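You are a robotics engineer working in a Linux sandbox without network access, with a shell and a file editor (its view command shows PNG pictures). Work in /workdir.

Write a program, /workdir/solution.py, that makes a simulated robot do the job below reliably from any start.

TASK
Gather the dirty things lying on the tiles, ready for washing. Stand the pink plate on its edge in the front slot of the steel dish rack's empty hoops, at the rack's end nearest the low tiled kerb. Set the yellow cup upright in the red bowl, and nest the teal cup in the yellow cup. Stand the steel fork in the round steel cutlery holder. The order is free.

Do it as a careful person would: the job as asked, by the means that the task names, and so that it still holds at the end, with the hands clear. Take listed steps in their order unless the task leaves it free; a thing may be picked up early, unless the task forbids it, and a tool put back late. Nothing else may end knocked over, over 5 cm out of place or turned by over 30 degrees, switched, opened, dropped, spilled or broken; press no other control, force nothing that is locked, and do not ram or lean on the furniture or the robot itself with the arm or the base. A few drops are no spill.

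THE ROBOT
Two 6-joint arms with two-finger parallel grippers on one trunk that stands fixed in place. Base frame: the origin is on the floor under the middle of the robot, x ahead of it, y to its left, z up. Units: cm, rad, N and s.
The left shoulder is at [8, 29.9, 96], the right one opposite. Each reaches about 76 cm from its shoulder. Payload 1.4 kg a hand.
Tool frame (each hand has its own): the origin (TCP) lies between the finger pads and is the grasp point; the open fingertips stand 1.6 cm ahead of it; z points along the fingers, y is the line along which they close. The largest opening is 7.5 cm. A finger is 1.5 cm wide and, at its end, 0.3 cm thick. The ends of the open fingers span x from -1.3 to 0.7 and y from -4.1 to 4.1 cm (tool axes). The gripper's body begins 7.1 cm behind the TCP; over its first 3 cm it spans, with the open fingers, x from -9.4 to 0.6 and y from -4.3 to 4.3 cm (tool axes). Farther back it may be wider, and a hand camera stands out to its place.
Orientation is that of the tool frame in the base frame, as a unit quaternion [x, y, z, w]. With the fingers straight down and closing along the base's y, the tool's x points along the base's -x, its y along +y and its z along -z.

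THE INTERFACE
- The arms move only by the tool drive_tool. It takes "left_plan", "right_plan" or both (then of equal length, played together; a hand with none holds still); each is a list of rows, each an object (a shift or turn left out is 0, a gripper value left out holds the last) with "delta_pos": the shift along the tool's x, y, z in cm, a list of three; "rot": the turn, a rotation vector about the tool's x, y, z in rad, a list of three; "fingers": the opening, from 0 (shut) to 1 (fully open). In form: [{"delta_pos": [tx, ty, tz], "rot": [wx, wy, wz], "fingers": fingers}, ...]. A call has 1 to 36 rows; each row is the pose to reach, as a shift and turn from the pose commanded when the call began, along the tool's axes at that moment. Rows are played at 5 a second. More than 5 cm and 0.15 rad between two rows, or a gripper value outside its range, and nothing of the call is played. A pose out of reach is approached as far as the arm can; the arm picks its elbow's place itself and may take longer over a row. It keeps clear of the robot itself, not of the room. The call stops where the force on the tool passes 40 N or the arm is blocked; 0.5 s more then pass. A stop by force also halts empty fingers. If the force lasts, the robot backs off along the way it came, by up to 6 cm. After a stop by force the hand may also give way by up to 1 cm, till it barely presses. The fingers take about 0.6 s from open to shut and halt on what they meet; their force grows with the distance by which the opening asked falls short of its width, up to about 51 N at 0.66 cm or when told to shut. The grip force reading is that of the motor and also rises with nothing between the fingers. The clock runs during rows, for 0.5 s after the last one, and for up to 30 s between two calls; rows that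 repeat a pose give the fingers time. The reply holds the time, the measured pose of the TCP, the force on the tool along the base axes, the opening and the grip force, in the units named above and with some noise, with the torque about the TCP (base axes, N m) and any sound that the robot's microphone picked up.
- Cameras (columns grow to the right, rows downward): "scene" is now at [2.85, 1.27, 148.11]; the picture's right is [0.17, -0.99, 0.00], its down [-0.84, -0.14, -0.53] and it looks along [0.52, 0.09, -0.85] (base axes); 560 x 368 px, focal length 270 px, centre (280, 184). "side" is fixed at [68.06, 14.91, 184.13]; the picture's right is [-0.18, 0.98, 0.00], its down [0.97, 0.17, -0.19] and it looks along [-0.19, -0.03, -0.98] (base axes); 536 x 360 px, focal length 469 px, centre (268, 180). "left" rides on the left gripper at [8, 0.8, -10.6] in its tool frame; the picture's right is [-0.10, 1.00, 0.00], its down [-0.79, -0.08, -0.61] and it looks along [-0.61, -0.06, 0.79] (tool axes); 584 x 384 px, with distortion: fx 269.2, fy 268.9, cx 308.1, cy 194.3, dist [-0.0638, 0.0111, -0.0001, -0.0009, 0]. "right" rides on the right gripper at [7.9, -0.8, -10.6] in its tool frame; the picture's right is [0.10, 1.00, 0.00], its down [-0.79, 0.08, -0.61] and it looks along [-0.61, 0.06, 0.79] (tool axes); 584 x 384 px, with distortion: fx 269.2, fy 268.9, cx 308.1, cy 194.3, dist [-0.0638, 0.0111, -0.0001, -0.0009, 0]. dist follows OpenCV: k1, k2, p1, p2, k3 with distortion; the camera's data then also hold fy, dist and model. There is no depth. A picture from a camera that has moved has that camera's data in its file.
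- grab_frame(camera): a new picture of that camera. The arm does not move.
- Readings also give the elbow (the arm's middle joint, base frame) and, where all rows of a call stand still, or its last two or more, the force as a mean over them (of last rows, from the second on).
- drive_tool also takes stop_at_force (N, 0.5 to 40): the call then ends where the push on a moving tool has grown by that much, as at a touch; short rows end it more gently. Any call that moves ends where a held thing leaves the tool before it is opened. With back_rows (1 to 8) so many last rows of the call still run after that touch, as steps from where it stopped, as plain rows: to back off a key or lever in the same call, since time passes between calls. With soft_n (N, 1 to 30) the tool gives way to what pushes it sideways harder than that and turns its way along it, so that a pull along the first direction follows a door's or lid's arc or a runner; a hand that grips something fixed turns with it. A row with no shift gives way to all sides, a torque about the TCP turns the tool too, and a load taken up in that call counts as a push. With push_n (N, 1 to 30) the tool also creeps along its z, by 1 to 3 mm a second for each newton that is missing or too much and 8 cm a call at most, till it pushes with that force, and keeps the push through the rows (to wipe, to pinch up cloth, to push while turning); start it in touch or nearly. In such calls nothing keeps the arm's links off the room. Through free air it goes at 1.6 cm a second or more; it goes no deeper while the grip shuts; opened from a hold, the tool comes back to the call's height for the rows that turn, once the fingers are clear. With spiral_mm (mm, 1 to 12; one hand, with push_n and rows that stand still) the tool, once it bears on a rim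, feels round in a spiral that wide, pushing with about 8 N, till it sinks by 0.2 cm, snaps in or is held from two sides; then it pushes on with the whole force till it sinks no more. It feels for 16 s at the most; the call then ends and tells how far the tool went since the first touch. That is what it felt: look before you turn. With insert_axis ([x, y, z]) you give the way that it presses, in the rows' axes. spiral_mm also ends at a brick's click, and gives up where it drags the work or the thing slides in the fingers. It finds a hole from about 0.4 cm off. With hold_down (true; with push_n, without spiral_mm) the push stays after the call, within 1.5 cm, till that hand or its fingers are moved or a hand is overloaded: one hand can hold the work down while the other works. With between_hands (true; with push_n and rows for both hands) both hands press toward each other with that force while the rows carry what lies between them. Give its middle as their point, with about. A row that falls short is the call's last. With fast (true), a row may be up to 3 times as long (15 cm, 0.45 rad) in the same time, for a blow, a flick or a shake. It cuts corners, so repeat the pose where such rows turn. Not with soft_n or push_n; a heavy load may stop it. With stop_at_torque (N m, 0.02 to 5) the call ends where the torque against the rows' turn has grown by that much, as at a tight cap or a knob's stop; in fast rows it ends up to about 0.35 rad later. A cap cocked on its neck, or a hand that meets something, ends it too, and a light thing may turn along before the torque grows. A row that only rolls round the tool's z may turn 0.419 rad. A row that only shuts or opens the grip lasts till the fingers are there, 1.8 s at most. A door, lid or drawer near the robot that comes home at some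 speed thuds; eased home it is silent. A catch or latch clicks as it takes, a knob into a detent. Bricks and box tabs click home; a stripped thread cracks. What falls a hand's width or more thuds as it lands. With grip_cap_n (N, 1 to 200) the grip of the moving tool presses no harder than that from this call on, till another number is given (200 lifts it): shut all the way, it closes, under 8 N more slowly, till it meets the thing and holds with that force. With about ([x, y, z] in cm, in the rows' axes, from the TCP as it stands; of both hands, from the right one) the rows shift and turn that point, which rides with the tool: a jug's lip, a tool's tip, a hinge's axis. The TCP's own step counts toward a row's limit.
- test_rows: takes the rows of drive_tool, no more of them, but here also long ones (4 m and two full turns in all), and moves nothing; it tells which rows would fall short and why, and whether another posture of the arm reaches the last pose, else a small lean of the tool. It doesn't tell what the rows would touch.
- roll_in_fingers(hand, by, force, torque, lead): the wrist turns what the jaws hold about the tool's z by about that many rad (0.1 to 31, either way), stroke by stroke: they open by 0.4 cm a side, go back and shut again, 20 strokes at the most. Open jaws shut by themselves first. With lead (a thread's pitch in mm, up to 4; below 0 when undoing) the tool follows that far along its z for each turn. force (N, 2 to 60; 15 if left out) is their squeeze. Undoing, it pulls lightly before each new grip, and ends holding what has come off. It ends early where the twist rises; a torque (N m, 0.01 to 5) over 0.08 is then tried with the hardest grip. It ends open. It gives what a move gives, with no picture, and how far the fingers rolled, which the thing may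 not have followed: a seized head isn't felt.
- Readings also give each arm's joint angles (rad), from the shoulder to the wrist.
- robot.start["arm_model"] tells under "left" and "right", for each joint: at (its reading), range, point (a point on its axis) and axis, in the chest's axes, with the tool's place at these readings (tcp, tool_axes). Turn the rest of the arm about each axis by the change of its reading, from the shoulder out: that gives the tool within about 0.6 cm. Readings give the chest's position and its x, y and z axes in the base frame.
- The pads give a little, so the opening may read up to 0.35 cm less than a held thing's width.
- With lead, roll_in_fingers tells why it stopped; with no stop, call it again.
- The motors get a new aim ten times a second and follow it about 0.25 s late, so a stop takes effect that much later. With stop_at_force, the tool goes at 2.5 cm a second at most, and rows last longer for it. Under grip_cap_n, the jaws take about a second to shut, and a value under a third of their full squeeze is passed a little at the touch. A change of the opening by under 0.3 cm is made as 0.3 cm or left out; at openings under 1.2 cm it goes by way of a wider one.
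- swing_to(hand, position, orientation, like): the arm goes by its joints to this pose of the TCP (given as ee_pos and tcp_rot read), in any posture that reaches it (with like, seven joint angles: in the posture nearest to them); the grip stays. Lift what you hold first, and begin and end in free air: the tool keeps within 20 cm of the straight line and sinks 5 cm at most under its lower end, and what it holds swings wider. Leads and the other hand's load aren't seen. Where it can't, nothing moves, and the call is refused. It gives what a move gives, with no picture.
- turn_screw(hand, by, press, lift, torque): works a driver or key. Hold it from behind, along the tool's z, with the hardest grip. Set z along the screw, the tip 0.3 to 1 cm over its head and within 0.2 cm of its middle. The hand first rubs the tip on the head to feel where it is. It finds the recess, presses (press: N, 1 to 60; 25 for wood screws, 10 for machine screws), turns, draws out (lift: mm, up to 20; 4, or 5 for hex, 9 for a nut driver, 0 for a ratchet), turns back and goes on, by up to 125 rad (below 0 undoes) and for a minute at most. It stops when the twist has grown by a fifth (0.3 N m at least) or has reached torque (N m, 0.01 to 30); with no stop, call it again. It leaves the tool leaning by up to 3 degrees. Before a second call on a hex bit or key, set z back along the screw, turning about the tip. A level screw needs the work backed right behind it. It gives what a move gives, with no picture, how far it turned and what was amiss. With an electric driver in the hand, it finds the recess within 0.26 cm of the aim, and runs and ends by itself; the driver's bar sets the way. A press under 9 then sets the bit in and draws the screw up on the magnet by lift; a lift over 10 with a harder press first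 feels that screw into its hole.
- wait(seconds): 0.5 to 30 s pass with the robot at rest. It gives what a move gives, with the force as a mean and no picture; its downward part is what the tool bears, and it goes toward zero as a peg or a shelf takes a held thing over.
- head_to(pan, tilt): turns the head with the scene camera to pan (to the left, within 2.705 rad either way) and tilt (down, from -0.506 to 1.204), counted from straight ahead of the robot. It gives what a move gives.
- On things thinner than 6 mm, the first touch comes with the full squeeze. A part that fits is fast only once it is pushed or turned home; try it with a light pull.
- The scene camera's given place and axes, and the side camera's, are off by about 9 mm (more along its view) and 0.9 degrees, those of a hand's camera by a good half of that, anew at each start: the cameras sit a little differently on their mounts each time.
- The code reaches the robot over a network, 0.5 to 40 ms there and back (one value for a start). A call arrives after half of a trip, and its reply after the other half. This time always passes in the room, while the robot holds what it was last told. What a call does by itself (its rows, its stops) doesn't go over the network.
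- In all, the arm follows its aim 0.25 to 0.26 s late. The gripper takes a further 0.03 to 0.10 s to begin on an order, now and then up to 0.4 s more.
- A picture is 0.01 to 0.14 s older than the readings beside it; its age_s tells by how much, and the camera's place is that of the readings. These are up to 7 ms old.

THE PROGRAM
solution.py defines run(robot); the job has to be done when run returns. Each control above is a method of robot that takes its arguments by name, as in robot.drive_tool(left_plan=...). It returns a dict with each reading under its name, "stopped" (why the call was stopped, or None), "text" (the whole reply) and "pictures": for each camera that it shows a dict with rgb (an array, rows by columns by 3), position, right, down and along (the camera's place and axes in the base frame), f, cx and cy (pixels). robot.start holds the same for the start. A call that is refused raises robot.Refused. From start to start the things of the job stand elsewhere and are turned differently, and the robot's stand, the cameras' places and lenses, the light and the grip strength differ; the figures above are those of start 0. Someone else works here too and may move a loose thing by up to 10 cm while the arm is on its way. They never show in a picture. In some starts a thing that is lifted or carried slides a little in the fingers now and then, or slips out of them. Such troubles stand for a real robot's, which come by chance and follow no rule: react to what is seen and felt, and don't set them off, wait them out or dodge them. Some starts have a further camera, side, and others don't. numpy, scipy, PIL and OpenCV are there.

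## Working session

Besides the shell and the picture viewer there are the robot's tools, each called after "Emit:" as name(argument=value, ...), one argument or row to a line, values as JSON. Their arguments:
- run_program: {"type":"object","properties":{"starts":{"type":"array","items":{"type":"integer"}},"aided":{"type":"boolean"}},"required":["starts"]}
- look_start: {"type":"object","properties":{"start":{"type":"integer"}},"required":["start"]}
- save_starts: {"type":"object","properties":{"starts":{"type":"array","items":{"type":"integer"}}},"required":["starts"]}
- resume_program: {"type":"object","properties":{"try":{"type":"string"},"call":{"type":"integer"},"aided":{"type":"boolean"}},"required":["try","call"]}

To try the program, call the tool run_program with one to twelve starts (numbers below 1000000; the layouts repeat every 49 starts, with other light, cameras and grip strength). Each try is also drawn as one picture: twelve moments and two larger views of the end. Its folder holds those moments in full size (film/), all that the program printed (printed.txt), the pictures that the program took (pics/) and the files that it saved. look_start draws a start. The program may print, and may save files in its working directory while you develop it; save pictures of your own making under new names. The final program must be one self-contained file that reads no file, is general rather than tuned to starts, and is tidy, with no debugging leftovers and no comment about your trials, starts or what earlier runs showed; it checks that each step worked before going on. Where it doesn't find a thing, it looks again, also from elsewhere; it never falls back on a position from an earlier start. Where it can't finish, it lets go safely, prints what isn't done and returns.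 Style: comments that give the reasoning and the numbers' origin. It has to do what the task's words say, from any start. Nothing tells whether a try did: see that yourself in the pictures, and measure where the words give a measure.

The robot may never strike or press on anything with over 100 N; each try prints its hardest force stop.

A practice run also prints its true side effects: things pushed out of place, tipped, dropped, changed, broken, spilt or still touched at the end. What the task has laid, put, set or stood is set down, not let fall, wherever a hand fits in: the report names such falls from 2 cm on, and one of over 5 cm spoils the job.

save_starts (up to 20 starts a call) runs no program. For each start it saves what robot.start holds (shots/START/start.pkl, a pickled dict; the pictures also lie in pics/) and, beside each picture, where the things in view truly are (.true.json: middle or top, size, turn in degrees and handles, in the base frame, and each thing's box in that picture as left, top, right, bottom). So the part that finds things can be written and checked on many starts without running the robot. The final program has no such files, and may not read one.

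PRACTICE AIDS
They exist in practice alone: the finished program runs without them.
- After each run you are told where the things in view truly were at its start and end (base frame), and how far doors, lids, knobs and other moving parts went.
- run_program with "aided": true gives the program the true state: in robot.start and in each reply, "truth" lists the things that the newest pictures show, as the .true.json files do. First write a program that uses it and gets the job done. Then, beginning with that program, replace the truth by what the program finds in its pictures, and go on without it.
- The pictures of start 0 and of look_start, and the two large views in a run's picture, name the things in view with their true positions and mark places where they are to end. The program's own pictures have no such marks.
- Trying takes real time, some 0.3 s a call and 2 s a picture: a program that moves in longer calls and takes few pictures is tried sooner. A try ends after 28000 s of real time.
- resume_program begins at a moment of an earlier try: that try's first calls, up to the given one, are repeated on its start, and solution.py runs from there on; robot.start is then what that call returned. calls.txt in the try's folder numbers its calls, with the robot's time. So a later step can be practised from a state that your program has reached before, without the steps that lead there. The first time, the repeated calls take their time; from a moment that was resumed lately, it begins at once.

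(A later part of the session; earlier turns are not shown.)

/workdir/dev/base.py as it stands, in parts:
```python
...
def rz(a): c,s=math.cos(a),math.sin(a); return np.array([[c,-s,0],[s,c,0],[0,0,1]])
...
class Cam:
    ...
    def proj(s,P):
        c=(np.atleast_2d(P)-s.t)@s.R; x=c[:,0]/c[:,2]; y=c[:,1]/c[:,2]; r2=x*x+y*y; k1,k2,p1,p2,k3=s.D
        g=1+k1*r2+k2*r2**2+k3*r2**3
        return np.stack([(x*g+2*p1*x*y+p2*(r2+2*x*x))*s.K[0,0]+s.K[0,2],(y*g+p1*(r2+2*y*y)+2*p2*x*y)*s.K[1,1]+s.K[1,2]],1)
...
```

View /workdir/a.png

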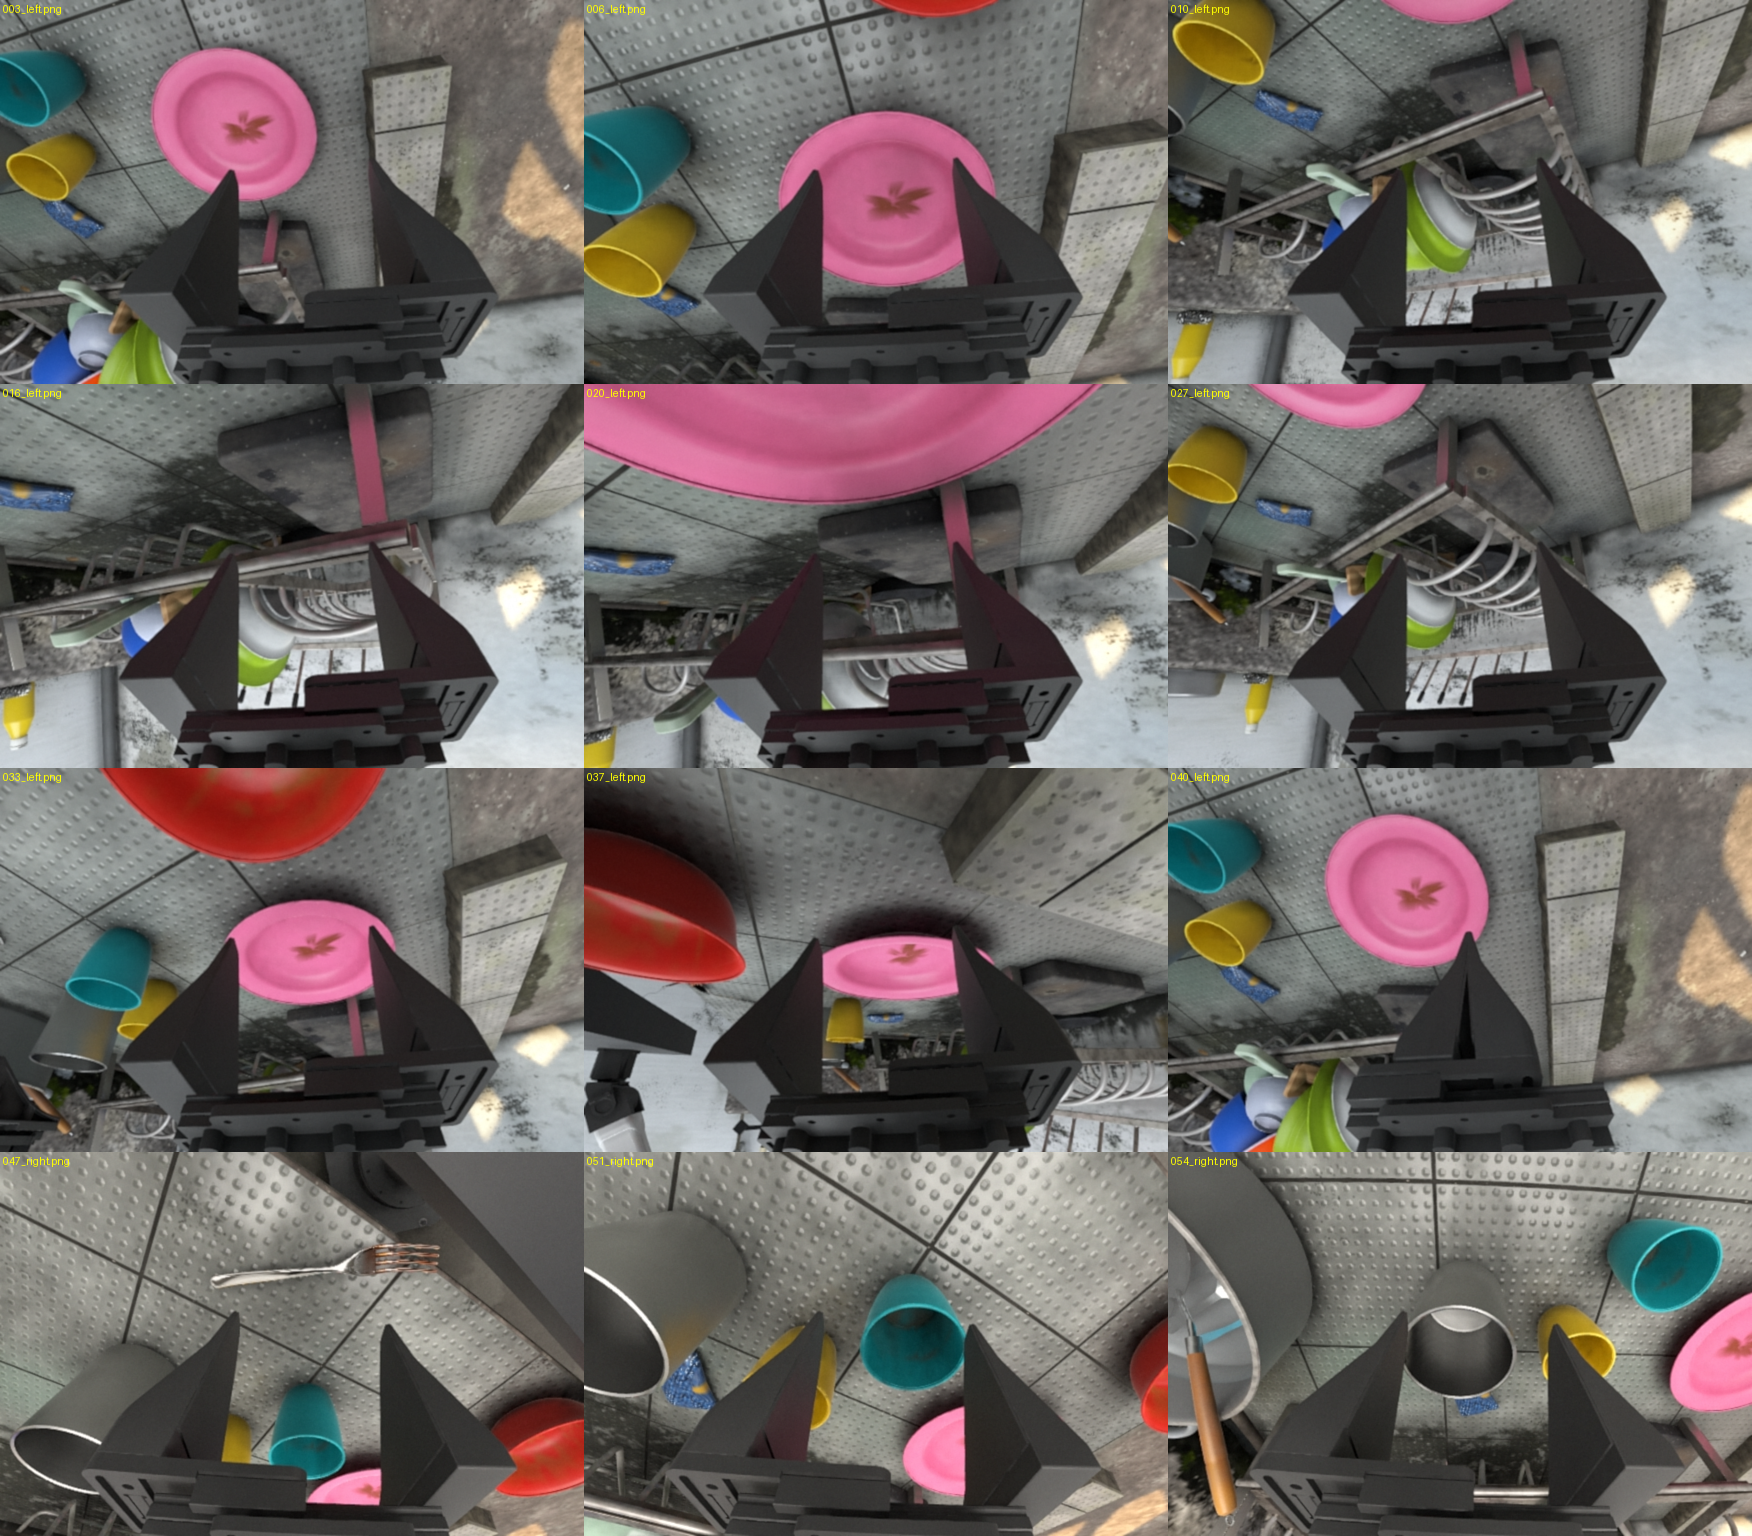

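```bash
cd /workdir; cat > dev/data.py <<'E'
import pickle,json,glob
from base import *
def load(i):
    s=pickle.load(open(f'/workdir/shots/{i}/start.pkl','rb'))
    T={}
    for f in glob.glob(f'/workdir/shots/{i}/pics/*.true.json'):
        for t in json.load(open(f))['things']: T[t['name']]=t
    return s,T
def slotframe(T):
    t=T['left front plate slot']; return np.array([t['top'][0],t['top'][1],0.]),rz(math.radians(t['yaw']+90))
def rectify(cam,o,R,z,xr=(-70,45),yr=(-95,45),res=4,img=None):
    xs=np.arange(xr[1],xr[0],-1/res); ys=np.arange(yr[1],yr[0],-1/res)
    X,Y=np.meshgrid(xs,ys,indexing='ij'); P=np.stack([X.ravel(),Y.ravel(),np.full(X.size,z)],1)@R.T+o
    uv=cam.proj(P).astype(np.float32).reshape(*X.shape,2)
    uv[((P-cam.t)@cam.R[:,2]<1).reshape(X.shape)]=-9
    return cv2.remap(cam.rgb if img is None else img,uv[...,0],uv[...,1],cv2.INTER_CUBIC)
E
cat > t.py <<'E'
import sys; sys.path.insert(0,'dev')
from data import *
from PIL import Image
ims=[];side=[]
for i in range(40):
    s,T=load(i); o,R=slotframe(T)
    ims.append(rectify(Cam(s['pictures']['scene']),o,R,75,res=6)); side.append(rectify(Cam(s['pictures']['side']),o,R,75,res=6))
    print(i,'robot',((-o)@R)[:2].round(1),[ (n[:3],((np.array(T[n].get('centre',T[n].get('top')))-o)@R)[:2].round(0).tolist()) for n in ['pink plate','yellow cup','teal cup','red bowl','fork','spoon holder','big wash pot'] if n in T], (T['fork']['yaw']-T['left front plate slot']['yaw']-90+180)%360-180)
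def med(L):
    a=np.array(L).astype(np.float32); a[a.sum(-1)==0]=np.nan
    return np.nan_to_num(np.nanmedian(a,0)).astype(np.uint8)
Image.fromarray(np.hstack([med(ims),med(side)])).save('a.png')
E
python3 t.py 2>/dev/null
```

```text
0 robot [-84.6  15.2] [('pin', [-30.0, 7.0]), ('yel', [-25.0, -13.0]), ('tea', [-36.0, -11.0]), ('red', [-52.0, 11.0]), ('for', [-52.0, -31.0]), ('spo', [-31.0, -28.0])] 72.0
1 robot [-76.   -6.2] [('pin', [-26.0, 6.0]), ('yel', [-28.0, -20.0]), ('tea', [-38.0, -14.0]), ('red', [-50.0, 13.0]), ('for', [-52.0, -22.0]), ('spo', [-31.0, -33.0]), ('big', [-35.0, -63.0])] 130.0
2 robot [-83.9  23.9] [('pin', [-29.0, 8.0]), ('yel', [-25.0, -13.0]), ('tea', [-34.0, -17.0]), ('red', [-51.0, 13.0]), ('for', [-52.0, -27.0]), ('spo', [-31.0, -37.0])] 112.0
3 robot [-77.9 -12.7] [('pin', [-30.0, 7.0]), ('yel', [-28.0, -12.0]), ('tea', [-39.0, -13.0]), ('red', [-49.0, 4.0]), ('for', [-51.0, -26.0]), ('big', [-36.0, -63.0])] 98.0
4 robot [-78.4   8.1] [('pin', [-25.0, 7.0]), ('yel', [-24.0, -13.0]), ('tea', [-40.0, -16.0]), ('red', [-50.0, -0.0]), ('for', [-51.0, -29.0]), ('spo', [-30.0, -26.0])] 108.0
5 robot [-95.7   5.8] [('pin', [-30.0, 7.0]), ('yel', [-25.0, -13.0]), ('tea', [-36.0, -9.0]), ('red', [-51.0, 3.0]), ('for', [-50.0, -25.0]), ('spo', [-31.0, -26.0])] -144.0
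6 robot [-78.7 -11.9] [('pin', [-28.0, 4.0]), ('yel', [-25.0, -13.0]), ('tea', [-44.0, -8.0]), ('red', [-51.0, 8.0]), ('for', [-50.0, -33.0]), ('spo', [-30.0, -37.0])] 109.0
7 robot [-77.8  -5.5] [('pin', [-27.0, 8.0]), ('yel', [-25.0, -13.0]), ('tea', [-35.0, -13.0]), ('red', [-51.0, 6.0]), ('for', [-54.0, -23.0]), ('spo', [-31.0, -25.0])] 68.0
8 robot [-78.  -18.7] [('pin', [-30.0, 7.0]), ('yel', [-25.0, -13.0]), ('tea', [-35.0, -12.0]), ('red', [-51.0, 1.0]), ('for', [-50.0, -21.0]), ('spo', [-31.0, -27.0]), ('big', [-36.0, -63.0])] 143.0
9 robot [-84.3 -12.9] [('pin', [-26.0, 9.0]), ('yel', [-25.0, -13.0]), ('tea', [-39.0, -17.0]), ('red', [-49.0, 7.0]), ('for', [-50.0, -16.0]), ('spo', [-31.0, -33.0]), ('big', [-36.0, -63.0])] -99.0
10 robot [-88.6  16.3] [('pin', [-27.0, 5.0]), ('yel', [-30.0, -14.0]), ('tea', [-42.0, -13.0]), ('red', [-52.0, 13.0]), ('for', [-53.0, -8.0]), ('spo', [-31.0, -25.0])] -89.0
11 robot [-81.1 -21. ] [('pin', [-30.0, 6.0]), ('yel', [-27.0, -14.0]), ('tea', [-40.0, -10.0]), ('red', [-51.0, 7.0]), ('for', [-49.0, -27.0]), ('spo', [-30.0, -28.0]), ('big', [-35.0, -63.0])] -157.0
12 robot [-88.6  10.7] [('pin', [-30.0, 7.0]), ('yel', [-27.0, -14.0]), ('tea', [-38.0, -11.0]), ('red', [-51.0, 3.0]), ('for', [-47.0, -32.0]), ('spo', [-30.0, -25.0])] 165.0
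13 robot [-81.1  19.8] [('pin', [-28.0, 7.0]), ('yel', [-25.0, -13.0]), ('tea', [-42.0, -14.0]), ('red', [-51.0, 7.0]), ('for', [-49.0, -22.0]), ('spo', [-31.0, -34.0])] -92.0
14 robot [-79.4 -19.2] [('pin', [-27.0, 6.0]), ('yel', [-29.0, -11.0]), ('tea', [-38.0, -11.0]), ('red', [-52.0, 5.0]), ('for', [-48.0, -32.0]), ('spo', [-31.0, -24.0]), ('big', [-36.0, -63.0])] 33.0
15 robot [-76.7  -7.5] [('pin', [-26.0, 8.0]), ('yel', [-25.0, -13.0]), ('tea', [-35.0, -10.0]), ('red', [-49.0, 16.0]), ('for', [-52.0, -15.0]), ('spo', [-31.0, -25.0]), ('big', [-36.0, -63.0])] -34.0
16 robot [-81.  -29.9] [('pin', [-27.0, 7.0]), ('yel', [-25.0, -13.0]), ('tea', [-46.0, -17.0]), ('red', [-50.0, 2.0]), ('for', [-56.0, -19.0]), ('spo', [-31.0, -25.0]), ('big', [-36.0, -63.0])] 79.0
17 robot [-82.1  18.1] [('pin', [-29.0, 7.0]), ('yel', [-30.0, -11.0]), ('tea', [-40.0, -11.0]), ('red', [-51.0, 7.0]), ('for', [-51.0, -29.0]), ('spo', [-30.0, -30.0])] -119.0
18 robot [-82.2  19.8] [('pin', [-26.0, 6.0]), ('yel', [-30.0, -14.0]), ('tea', [-41.0, -13.0]), ('for', [-52.0, -22.0]), ('spo', [-30.0, -25.0])] 114.0
19 robot [-78.3 -13.9] [('pin', [-26.0, 6.0]), ('yel', [-24.0, -13.0]), ('tea', [-36.0, -14.0]), ('red', [-50.0, -4.0]), ('for', [-44.0, -33.0]), ('spo', [-30.0, -28.0]), ('big', [-36.0, -63.0])] 114.0
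20 robot [-83.1  -9.4] [('pin', [-26.0, 5.0]), ('yel', [-25.0, -13.0]), ('tea', [-37.0, -15.0]), ('red', [-51.0, -7.0]), ('for', [-49.0, -35.0]), ('spo', [-31.0, -25.0])] -50.0
21 robot [-82.6 -21.9] [('pin', [-25.0, 8.0]), ('yel', [-25.0, -13.0]), ('tea', [-39.0, -11.0]), ('red', [-52.0, 9.0]), ('for', [-52.0, -33.0]), ('spo', [-30.0, -28.0]), ('big', [-36.0, -63.0])] 51.0
22 robot [-79.8 -16. ] [('pin', [-30.0, 7.0]), ('yel', [-25.0, -13.0]), ('tea', [-37.0, -12.0]), ('red', [-50.0, 3.0]), ('for', [-52.0, -23.0]), ('spo', [-30.0, -27.0]), ('big', [-36.0, -63.0])] 133.0
23 robot [-79.5 -15.6] [('pin', [-29.0, 7.0]), ('yel', [-24.0, -13.0]), ('tea', [-35.0, -15.0]), ('red', [-52.0, 10.0]), ('for', [-53.0, -19.0]), ('big', [-36.0, -63.0])] 86.0
24 robot [-80.8  -9.6] [('pin', [-27.0, 6.0]), ('yel', [-29.0, -11.0]), ('tea', [-47.0, -11.0]), ('red', [-50.0, 12.0]), ('for', [-49.0, -30.0]), ('spo', [-30.0, -30.0]), ('big', [-36.0, -63.0])] -142.0
25 robot [-84.9 -17.5] [('pin', [-29.0, 7.0]), ('yel', [-30.0, -11.0]), ('tea', [-41.0, -11.0]), ('red', [-49.0, 4.0]), ('for', [-55.0, -22.0]), ('spo', [-29.0, -23.0]), ('big', [-36.0, -63.0])] 73.0
26 robot [-81.4  -9. ] [('pin', [-31.0, 5.0]), ('yel', [-25.0, -13.0]), ('tea', [-38.0, -12.0]), ('red', [-52.0, 9.0]), ('for', [-46.0, -33.0]), ('spo', [-31.0, -27.0]), ('big', [-36.0, -63.0])] 67.0
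27 robot [-79.6   1.3] [('pin', [-28.0, 5.0]), ('yel', [-25.0, -13.0]), ('tea', [-35.0, -12.0]), ('red', [-51.0, 12.0]), ('for', [-51.0, -25.0]), ('spo', [-31.0, -25.0])] 90.0
28 robot [-81.2 -22.5] [('pin', [-28.0, 6.0]), ('yel', [-25.0, -13.0]), ('tea', [-37.0, -12.0]), ('red', [-51.0, 3.0]), ('for', [-48.0, -26.0]), ('spo', [-29.0, -24.0]), ('big', [-36.0, -63.0])] 105.0
29 robot [-81.5  18.4] [('pin', [-27.0, 7.0]), ('yel', [-30.0, -11.0]), ('tea', [-41.0, -21.0]), ('red', [-50.0, 13.0]), ('for', [-53.0, -25.0]), ('spo', [-31.0, -25.0])] -93.0
30 robot [-80.2 -14.1] [('pin', [-27.0, 6.0]), ('yel', [-25.0, -13.0]), ('tea', [-42.0, -18.0]), ('red', [-51.0, -0.0]), ('for', [-51.0, -31.0]), ('spo', [-29.0, -31.0]), ('big', [-36.0, -63.0])] -153.0
31 robot [-79.9  18.5] [('pin', [-27.0, 5.0]), ('yel', [-25.0, -13.0]), ('tea', [-34.0, -15.0]), ('red', [-50.0, 9.0]), ('for', [-51.0, -15.0])] 112.0
32 robot [-79.3 -19.3] [('pin', [-26.0, 7.0]), ('yel', [-24.0, -13.0]), ('tea', [-37.0, -14.0]), ('red', [-50.0, 6.0]), ('for', [-51.0, -26.0]), ('spo', [-30.0, -25.0]), ('big', [-36.0, -63.0])] -75.0
33 robot [-84.3 -17.9] [('pin', [-30.0, 8.0]), ('yel', [-25.0, -13.0]), ('tea', [-36.0, -14.0]), ('red', [-51.0, 7.0]), ('for', [-52.0, -17.0]), ('spo', [-31.0, -30.0]), ('big', [-36.0, -63.0])] -31.0
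34 robot [-91.1  -1.5] [('pin', [-26.0, 7.0]), ('yel', [-25.0, -13.0]), ('tea', [-40.0, -24.0]), ('red', [-51.0, 13.0]), ('for', [-53.0, -30.0]), ('spo', [-30.0, -36.0])] -79.0
35 robot [-77.5 -13.9] [('pin', [-25.0, 7.0]), ('yel', [-25.0, -13.0]), ('tea', [-42.0, -11.0]), ('red', [-50.0, 4.0]), ('for', [-50.0, -21.0]), ('spo', [-30.0, -29.0]), ('big', [-36.0, -63.0])] -99.0
36 robot [-74.6  -7.6] [('pin', [-26.0, 5.0]), ('yel', [-25.0, -13.0]), ('tea', [-38.0, -14.0]), ('red', [-49.0, 10.0]), ('for', [-48.0, -34.0]), ('spo', [-30.0, -30.0])] -11.0
37 robot [-81.9  18.6] [('pin', [-25.0, 6.0]), ('yel', [-30.0, -13.0]), ('tea', [-42.0, -18.0]), ('red', [-51.0, 7.0]), ('for', [-53.0, -22.0]), ('spo', [-29.0, -24.0])] -101.0
38 robot [-79.5 -12.6] [('pin', [-24.0, 4.0]), ('yel', [-25.0, -13.0]), ('tea', [-47.0, -12.0]), ('red', [-48.0, 7.0]), ('for', [-44.0, -30.0]), ('spo', [-31.0, -28.0]), ('big', [-36.0, -63.0])] -111.0
39 robot [-75.7  -8.1] [('pin', [-26.0, 4.0]), ('yel', [-28.0, -16.0]), ('tea', [-39.0, -12.0]), ('red', [-49.0, 12.0]), ('for', [-53.0, -24.0]), ('spo', [-30.0, -29.0])] 86.0
```

View /workdir/a.png

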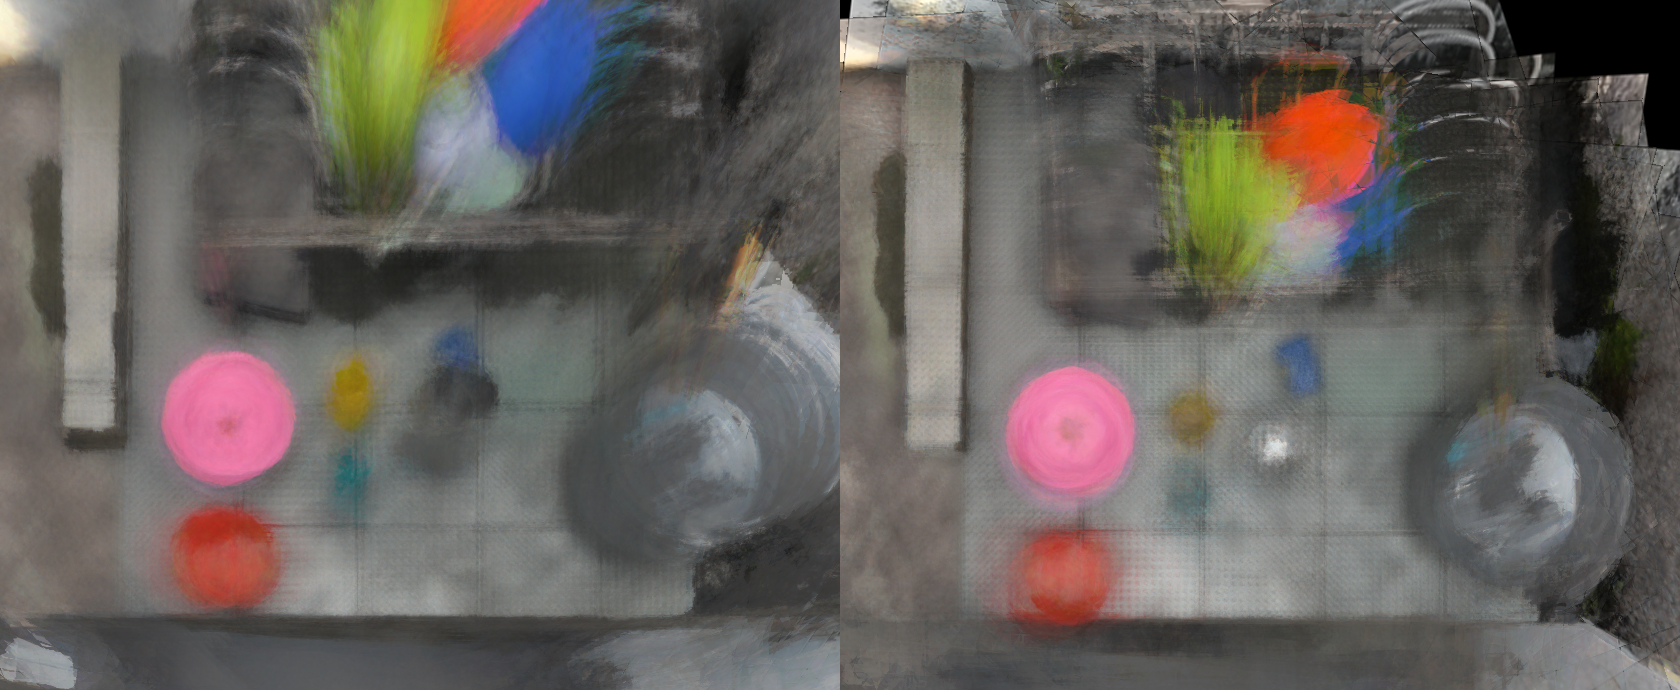

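```bash
cd /workdir; cat > t.py <<'E'
import sys; sys.path.insert(0,'dev')
from data import *
from PIL import Image
log=pickle.load(open('runs/004_start1/log.pkl','rb'))
s,T=load(1); o,R=slotframe(T)
ims=[]
for k in [0,1,12,13]:
    c,x,r=log[k]; cam=Cam(x['pictures'][c])
    xr,yr=((-58,-8),(-25,25)) if k<10 else ((-60,-10),(-45,5))
    ims.append(rectify(cam,o,R,75,xr,yr,res=14))
Image.fromarray(np.vstack([np.hstack(ims[:2]),np.hstack(ims[2:])])).save('a.png')
E
python3 t.py
```

```text
(no output)
```

View /workdir/a.png

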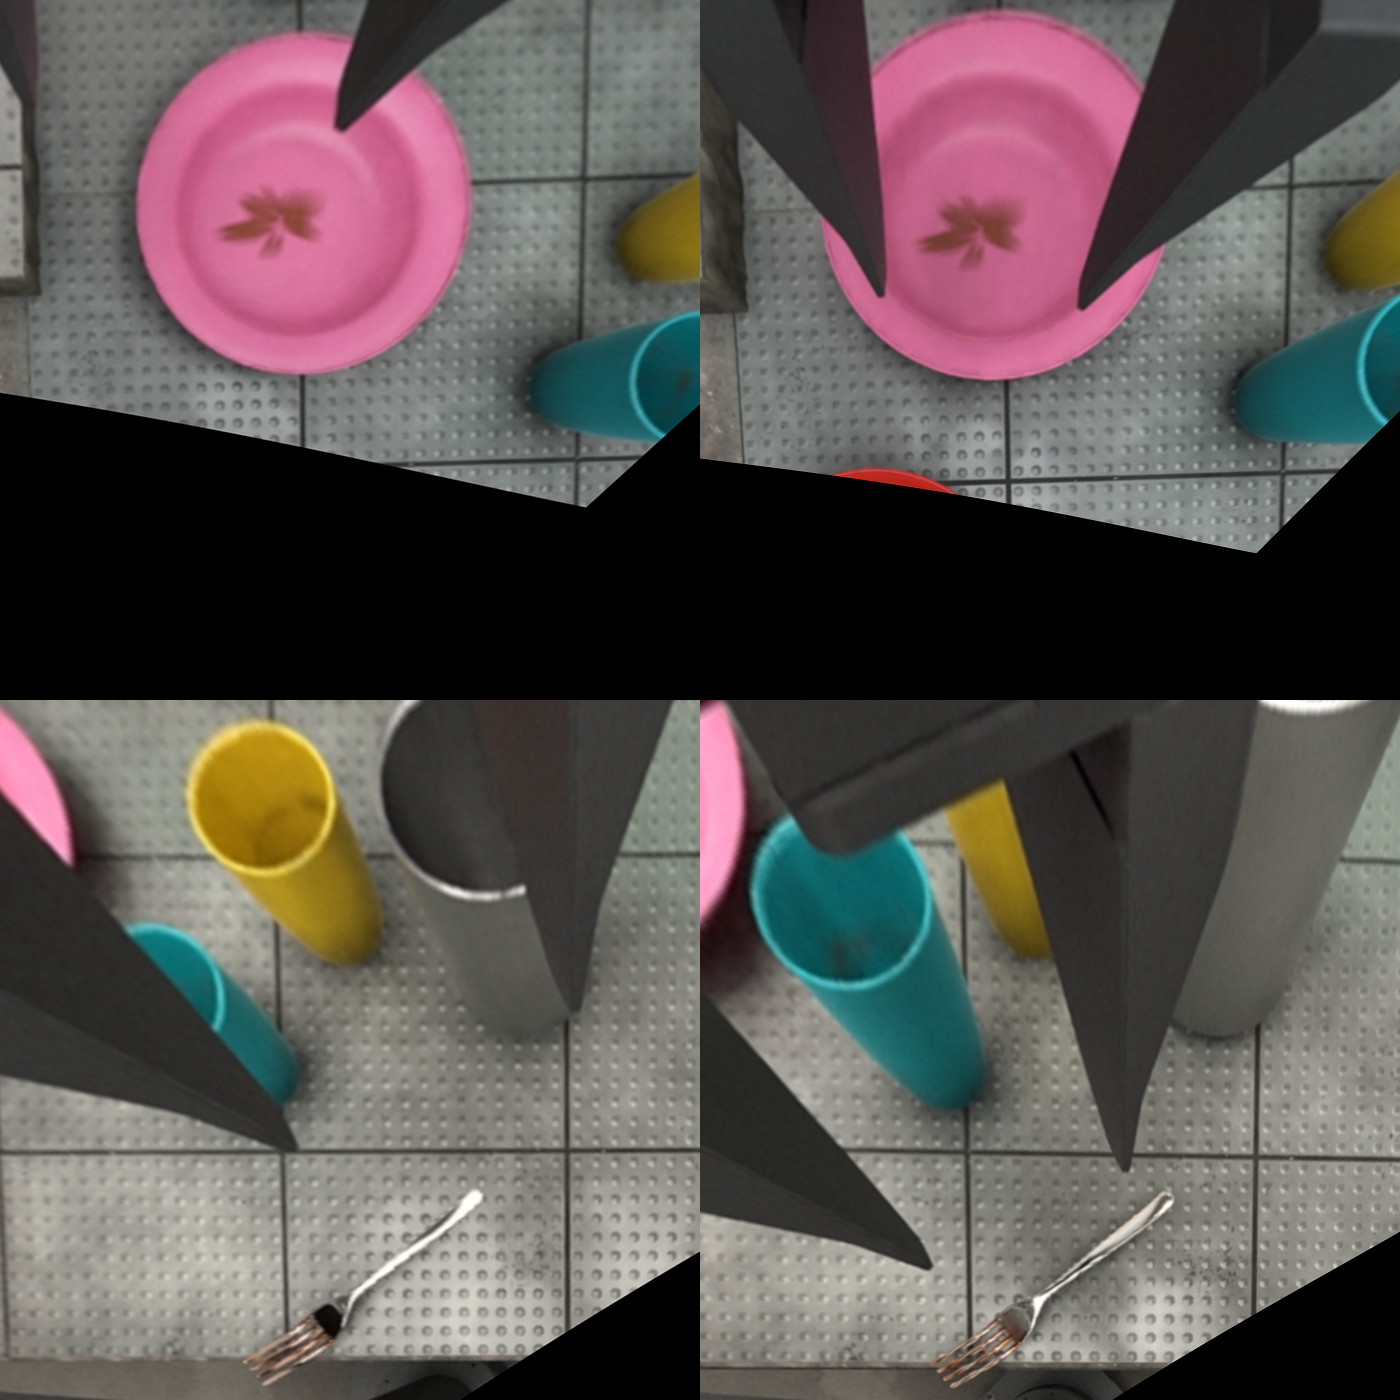

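```bash
cd /workdir; cat > dev/reg.py <<'E'
from data import *
import copy
from scipy.optimize import least_squares
from scipy.ndimage import gaussian_filter1d
GX=[-43.7,-23.4]; GY=[5.2,-15.0,-35.3,-55.6]
def moved(cam,x,piv=None):
    c=copy.copy(cam); Q=Rot.from_rotvec(x[3:6]).as_matrix(); piv=cam.t if piv is None else piv
    c.R=Q@cam.R; c.t=piv+Q@(cam.t-piv)+x[:3]; return c
def inframe(cam,o,R):
    c=copy.copy(cam); c.R=R.T@cam.R; c.t=R.T@(cam.t-o); return c
def sample(cam,img,P):
    sh=P.shape[:-1]; P=P.reshape(-1,3); c=(P-cam.t)@cam.R
    ok=(c[:,2]>1)&(np.abs(c[:,0])<1.5*c[:,2])&(np.abs(c[:,1])<1.1*c[:,2])
    uv=cam.proj(P); uv[~ok]=-99
    uv=uv.astype(np.float32).reshape(sh[0],-1,2)
    return cv2.remap(img,uv[...,0],uv[...,1],cv2.INTER_LINEAR,borderValue=(np.nan,)*4).reshape(sh+img.shape[2:])
def joints(cam,reach,GX=GX,GY=GY):
    g=np.log(cv2.cvtColor(cam.rgb,cv2.COLOR_RGB2GRAY).astype(np.float32)+12)
    off=np.arange(-reach-.7,reach+.71,0.1); al=np.linspace(-1.4,1.4,9); out=[]
    for ax,L,span in ((0,GX,(-58,21)),(1,GY,(-56,-9))):
        for li,c in enumerate(L):
            s=np.arange(span[0],span[1],2.5)
            P=np.zeros((len(s),len(al),len(off),3)); P[...,2]=75; P[...,ax]=c+off; P[...,1-ax]=(s[:,None]+al)[...,None]
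            v=sample(cam,g,P)
            r=np.minimum(v[...,:-14],v[...,14:])-v[...,7:-7]
            r=np.nan_to_num(np.sort(np.nan_to_num(r,nan=-1),1)[:,2:6].mean(1))
            r=gaussian_filter1d(r,1.0,axis=1)
            for i in range(len(s)):
                k=r[i].argmax()
                if r[i,k]>0.09 and 0<k<r.shape[1]-1:
                    w=np.clip(r[i]-0.4*r[i,k],0,None)*(np.abs(np.arange(r.shape[1])-k)<=4)
                    p=np.array([0,0,75.]); p[ax]=c+(w*off[7:-7]).sum()/w.sum(); p[1-ax]=s[i]
                    out.append((*cam.proj(p)[0],ax,li,c,r[i,k]))
    return np.array(out).reshape(-1,6)
def register(cam,sp=0.9,sr=0.016,piv=None,GX=GX,GY=GY):
    x=np.zeros(6); sig=np.array([sp]*3+[sr]*3)
    for reach,scales in ((3.0,(1.0,0.4)),(1.2,(0.3,0.12)),(0.6,(0.07,))):
        m=joints(moved(cam,x,piv),reach,GX,GY)
        if len(m)<5: return cam,x,m,np.zeros(0)
        ax=m[:,2].astype(int)
        def res(x): return moved(cam,x,piv).hit(m[:,:2],75)[np.arange(len(m)),ax]-m[:,4]
        for sc in scales:
            for it in range(6):
                r=res(x); J=np.stack([(res(x+1e-4*np.eye(6)[k])-r)/1e-4 for k in range(6)],1)
                w=1/(1+(r/sc)**2)**2/0.1**2
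                x=x-np.linalg.solve(J.T@(J*w[:,None])+np.diag(1/sig**2),J.T@(w*r)+x/sig**2)
    return moved(cam,x,piv),x,m,res(x)
E
cat > t.py <<'E'
import sys; sys.path.insert(0,'dev')
from reg import *
GX=list(GX);GY=list(GY)
for it in range(4):
    E={};X=[];cams={}
    for i in range(40):
        s,T=load(i); o,R=slotframe(T)
        for n in ('scene','side'):
            cam=inframe(Cam(s['pictures'][n]),o,R)
            c,x,m,r=register(cam,GX=GX,GY=GY); X.append(x); cams[i,n]=c
            g=np.abs(r)<0.3
            if it==3 and i<8: print(i,n,g.sum(),len(r),r[g].std().round(3),x[:3].round(1),np.degrees(x[3:]).round(1))
            for a,b in zip(m[g],r[g]): E.setdefault((int(a[2]),int(a[3])),[]).append(b)
    print({k:(round(np.mean(v),3),len(v)) for k,v in sorted(E.items())},np.mean(X,0).round(3),np.std(X,0).round(3))
    for (a,l),v in E.items(): (GX,GY)[a][l]+=np.mean(v)*1.5
    print(np.round(GX,2),np.round(GY,2))
pickle.dump(cams,open('dev/cams.pkl','wb'))
E
time python3 t.py 2>&1 | sed 's/np.float64//g'
```

```text
{(0, 0): ((0.007), 1677), (0, 1): ((-0.016), 1064), (1, 0): ((0.03), 427), (1, 1): ((-0.016), 1012), (1, 2): ((0.003), 1205), (1, 3): ((0.005), 580)} [-5.77e-01  4.39e-01  1.39e+00 -1.00e-03  2.00e-03  0.00e+00] [0.668 0.525 0.761 0.007 0.007 0.009]
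[-43.69 -23.42] [  5.25 -15.02 -35.3  -55.59]
{(0, 0): ((0.0), 1678), (0, 1): ((-0.0), 1064), (1, 0): ((-0.013), 427), (1, 1): ((0.002), 1013), (1, 2): ((-0.001), 1205), (1, 3): ((0.01), 579)} [-0.56   0.342  1.398 -0.     0.002  0.   ] [0.621 0.558 0.747 0.007 0.007 0.009]
[-43.69 -23.42] [  5.23 -15.02 -35.3  -55.58]
{(0, 0): ((0.002), 1677), (0, 1): ((-0.002), 1063), (1, 0): ((-0.004), 428), (1, 1): ((-0.005), 1012), (1, 2): ((0.003), 1203), (1, 3): ((0.005), 580)} [-0.555  0.339  1.37  -0.     0.002  0.   ] [0.631 0.548 0.749 0.007 0.007 0.009]
[-43.69 -23.43] [  5.22 -15.03 -35.29 -55.57]
0 scene 68 68 0.024 [-0.8 -0.1  0.2] [-0.   0.8  0.9]
0 side 89 89 0.022 [0.6 0.4 2. ] [ 0.2 -0.4  0.3]
1 scene 73 74 0.022 [-1.4  1.5  1.4] [-0.1  0.3 -1. ]
1 side 73 73 0.017 [-0.6  0.5  1.7] [ 0.1  0.1 -1. ]
2 scene 50 51 0.035 [-0.1 -0.3 -0.1] [ 0.2 -0.4 -0.5]
2 side 95 96 0.032 [0.5 0.5 1.4] [0.1 0.  0.1]
3 scene 79 79 0.046 [-1.6  0.7  2.4] [-0.4 -0.3 -0.2]
3 side 80 80 0.029 [-0.3  1.   2.4] [ 0.2  0.6 -0.5]
4 scene 60 60 0.024 [-1.   1.1  1. ] [ 0.9  0.2 -0.4]
4 side 61 61 0.04 [-0.4  1.3  0.4] [ 0.5 -0.  -0.7]
5 scene 62 62 0.036 [-0.8  0.6  0.2] [ 0.2 -0.4 -0.1]
5 side 77 77 0.015 [-0.6  0.2  1.3] [0.1 0.4 0.3]
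6 scene 54 54 0.045 [ 0.7 -0.2  0.9] [-0.3 -0.3 -0.2]
6 side 87 87 0.015 [-0.1  0.5  0.6] [ 0.1 -0.1  0.3]
7 scene 65 65 0.02 [-0.3  0.1  1. ] [-1.1  0.8  0.4]
7 side 91 92 0.014 [0.1 0.2 1.6] [-0.1 -0.3  0.4]
{(0, 0): ((0.002), 1677), (0, 1): ((-0.002), 1064), (1, 0): ((-0.007), 428), (1, 1): ((-0.001), 1012), (1, 2): ((0.001), 1203), (1, 3): ((0.007), 578)} [-0.553  0.321  1.343 -0.     0.002  0.   ] [0.627 0.548 0.744 0.007 0.007 0.009]
[-43.68 -23.43] [  5.21 -15.03 -35.29 -55.56]
real	0m13.243s
user	0m10.963s
sys	0m1.179s
```

```bash
cd /workdir; cat > t.py <<'E'
import sys; sys.path.insert(0,'dev')
from reg import *
GX=np.array([-43.6,-23.6]);GY=np.array([4.8,-15.2,-35.2,-55.2])
def circ(P):
    A=np.column_stack([2*P,np.ones(len(P))]); w=np.ones(len(P))
    for i in range(10):
        x=np.linalg.lstsq(A*w[:,None],(P**2).sum(1)*w,rcond=None)[0]; r=math.sqrt(x[2]+x[0]**2+x[1]**2); e=np.linalg.norm(P-x[:2],axis=1)-r; w=1/(1+(e/0.2)**2)
    return x[:2],r,np.median(np.abs(e))
for it in range(2):
    X=[];cams={};D={'scene':[],'side':[]}
    for i in range(40):
        s,T=load(i); o,R=slotframe(T)
        for n in ('scene','side'):
            cam=inframe(Cam(s['pictures'][n]),o,R)
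            c,x,m,r=register(cam,GX=GX,GY=GY); X.append(x); cams[i,n]=c
            f=cv2.resize(c.rgb.astype(np.float32),None,fx=4,fy=4,interpolation=cv2.INTER_CUBIC); k=(f[...,0]-f[...,1]); p=(np.array(T['pink plate']['centre'])-o)@R
            lvl=np.median(sample(c,c.rgb.astype(np.float32),p+np.array([[[9*math.cos(a),9*math.sin(a),1.3] for a in np.arange(0,6.2,.2)]]))[0]@[1,-1,0])
            mk=((k>lvl/2)).astype(np.uint8)
            cs,_=cv2.findContours(mk,cv2.RETR_EXTERNAL,cv2.CHAIN_APPROX_NONE)
            P=c.hit((np.vstack([a[:,0] for a in cs])+.5)/4-.5,78.3)[:,:2]; P=P[np.abs(np.linalg.norm(P-p[:2],axis=1)-10.6)<1]
            if len(P)>300:
                cc,rr,e=circ(P); D[n].append([*(cc-p[:2]),rr,e])
    print(np.mean(X,0).round(3),np.std(X,0).round(3))
    for n in D: print(n,np.median(D[n],0).round(3),np.std(D[n],0).round(3))
    d=np.median(D['side'],0); GX=GX-d[0]; GY=GY-d[1]; print(GX,GY)
pickle.dump(cams,open('dev/cams.pkl','wb'))
E
time python3 t.py 2>&1 | sed 's/np.float64//g'
```

```text
[-0.268 -0.08   0.202  0.001  0.002  0.   ] [0.497 0.534 0.691 0.007 0.007 0.009]
scene [-0.237  0.12  10.797  0.036] [0.066 0.144 0.034 0.007]
side [-0.298  0.147 10.777  0.019] [0.055 0.137 0.045 0.004]
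[-43.3018968 -23.3018968] [  4.65291664 -15.34708336 -35.34708336 -55.34708336]
[-0.027 -0.215  0.193  0.001  0.002  0.   ] [0.495 0.543 0.688 0.007 0.007 0.009]
scene [ 0.064 -0.025 10.799  0.036] [0.066 0.142 0.036 0.007]
side [-5.000e-03  3.000e-03  1.078e+01  1.900e-02] [0.055 0.136 0.044 0.004]
[-43.29706114 -23.29706114] [  4.64993236 -15.35006764 -35.35006764 -55.35006764]
real	0m11.596s
user	0m8.370s
sys	0m1.485s
```

```bash
cd /workdir; cat > t.py <<'E'
import sys; sys.path.insert(0,'dev')
from reg import *
from PIL import Image,ImageDraw
import warnings; warnings.simplefilter('ignore')
cams=pickle.load(open('dev/cams.pkl','rb'))
def stack(P,keys):
    a=np.array([sample(cams[k],cams[k].rgb.astype(np.float32),P) for k in keys])
    return np.clip(np.nan_to_num(np.nanmedian(a,0))*1.3,0,255).astype(np.uint8)
keys=list(cams)
ims=[]
for z in (86,87.5,89,92,94,96):
    X,Y=np.meshgrid(np.arange(30,-14,-1/14),np.arange(16,-22,-1/14),indexing='ij')
    im=Image.fromarray(stack(np.stack([X,Y,X*0+z],-1),keys)); d=ImageDraw.Draw(im); d.text((3,3),f'z={z}',fill='yellow')
    for x in range(-10,30,5): d.text((0,(30-x)*14-5),f'-{x}',fill='cyan')
    for y in range(-20,16,5): d.text(((16-y)*14,600),f'|{y}',fill='cyan')
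    ims.append(np.array(im))
Image.fromarray(np.vstack([np.hstack(ims[:3]),np.hstack(ims[3:])])).save('a.png')
E
time python3 t.py
```

```text
real	0m47.088s
user	0m48.045s
sys	0m4.501s
```

View /workdir/a.png

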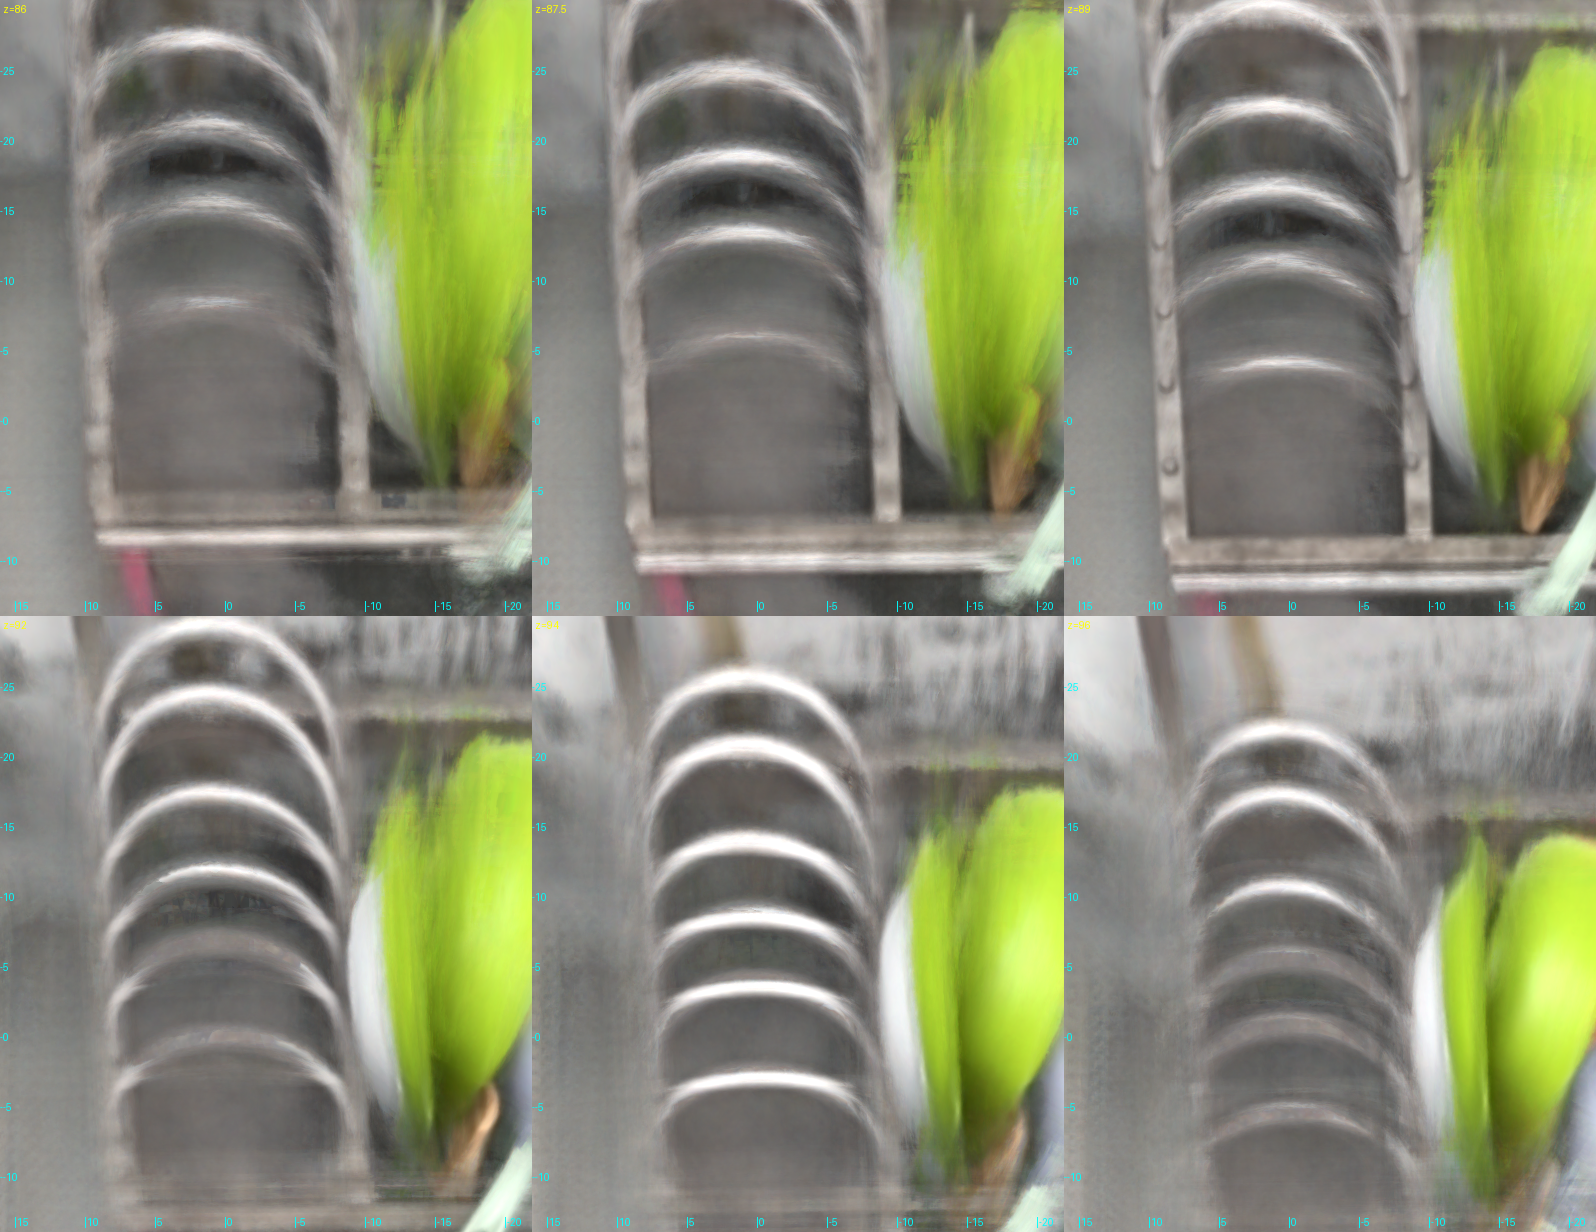

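```bash
cd /workdir; cat > t.py <<'E'
import sys; sys.path.insert(0,'dev')
from reg import *
from PIL import Image,ImageDraw
from scipy.optimize import minimize
import warnings; warnings.simplefilter('ignore')
cams=pickle.load(open('dev/cams.pkl','rb'))
G={}
for k,c in cams.items():
    g=np.log(cv2.cvtColor(c.rgb,cv2.COLOR_RGB2GRAY).astype(np.float32)+12)
    G[k]=cv2.GaussianBlur(g,(0,0),0.9)-cv2.GaussianBlur(g,(0,0),2.5)
def hoop(x,t=np.linspace(0.12,math.pi-.12,40)):
    X,yc,a,h,sk,lean,n=x
    y=a*np.sign(np.cos(t))*np.abs(np.cos(t))**(2/n); z=h*np.sin(t)**(2/n)
    return np.stack([X+sk*y+lean*z,yc+y,88.7+z],1)
def score(x):
    P=hoop(x)[None]
    return -np.nanmean([sample(cams[k],G[k],P) for k in cams])
H=[]
for X,h in ((-2.9,5.2),(2.9,5.6),(8.2,5.9),(12.8,6.3),(18,7),(23,7)):
    x0=np.array([X,0.,8.7,h,0,0,2])
    r=minimize(score,x0,method='Nelder-Mead',options=dict(initial_simplex=np.vstack([x0,x0+np.diag([.4,.3,.3,.4,.02,.05,.2])]),maxfev=500))
    print(r.x.round(3),r.fun); H.append(r.x)
def stack(P,keys):
    a=np.array([sample(cams[k],cams[k].rgb.astype(np.float32),P) for k in keys])
    return np.clip(np.nan_to_num(np.nanmedian(a,0))*1.3,0,255).astype(np.uint8)
keys=list(cams); ims=[]
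for z in (88,88.5,89,89.5):
    X,Y=np.meshgrid(np.arange(10,-14,-1/16),np.arange(12,-12,-1/16),indexing='ij')
    im=Image.fromarray(stack(np.stack([X,Y,X*0+z],-1),[k for k in keys if k[1]=='side'])); d=ImageDraw.Draw(im); d.text((30,3),f'z={z}',fill='yellow')
    for x in range(-12,10,2): d.text((0,(10-x)*16-5),f'-{x}',fill='cyan')
    for y in range(-10,12,2): d.text(((12-y)*16,370),f'|{y}',fill='cyan')
    ims.append(np.array(im))
Image.fromarray(np.hstack(ims)).save('a.png')
E
time python3 t.py
```

```text
[-2.586 -0.305  8.095  5.797 -0.009 -0.143  2.393] -0.2755018174648285
[ 3.047  0.17   8.407  5.822 -0.012  0.01   2.209] -0.30428069829940796
[ 8.518e+00  3.420e-01  8.397e+00  5.793e+00 -6.000e-03 -9.600e-02
  2.186e+00] -0.3133888244628906
[ 1.3204e+01  3.3500e-01  8.7150e+00  5.8550e+00  3.3000e-02 -1.0000e-02
  2.1330e+00] -0.279369980096817
[18.396  0.583  8.693  5.817  0.037  0.261  2.181] -0.2644956707954407
[ 2.4492e+01  8.0200e-01  8.7050e+00  6.0100e+00 -1.1000e-02 -2.0000e-03
  2.0930e+00] -0.1763022541999817
real	0m15.094s
user	0m15.341s
sys	0m0.849s
```

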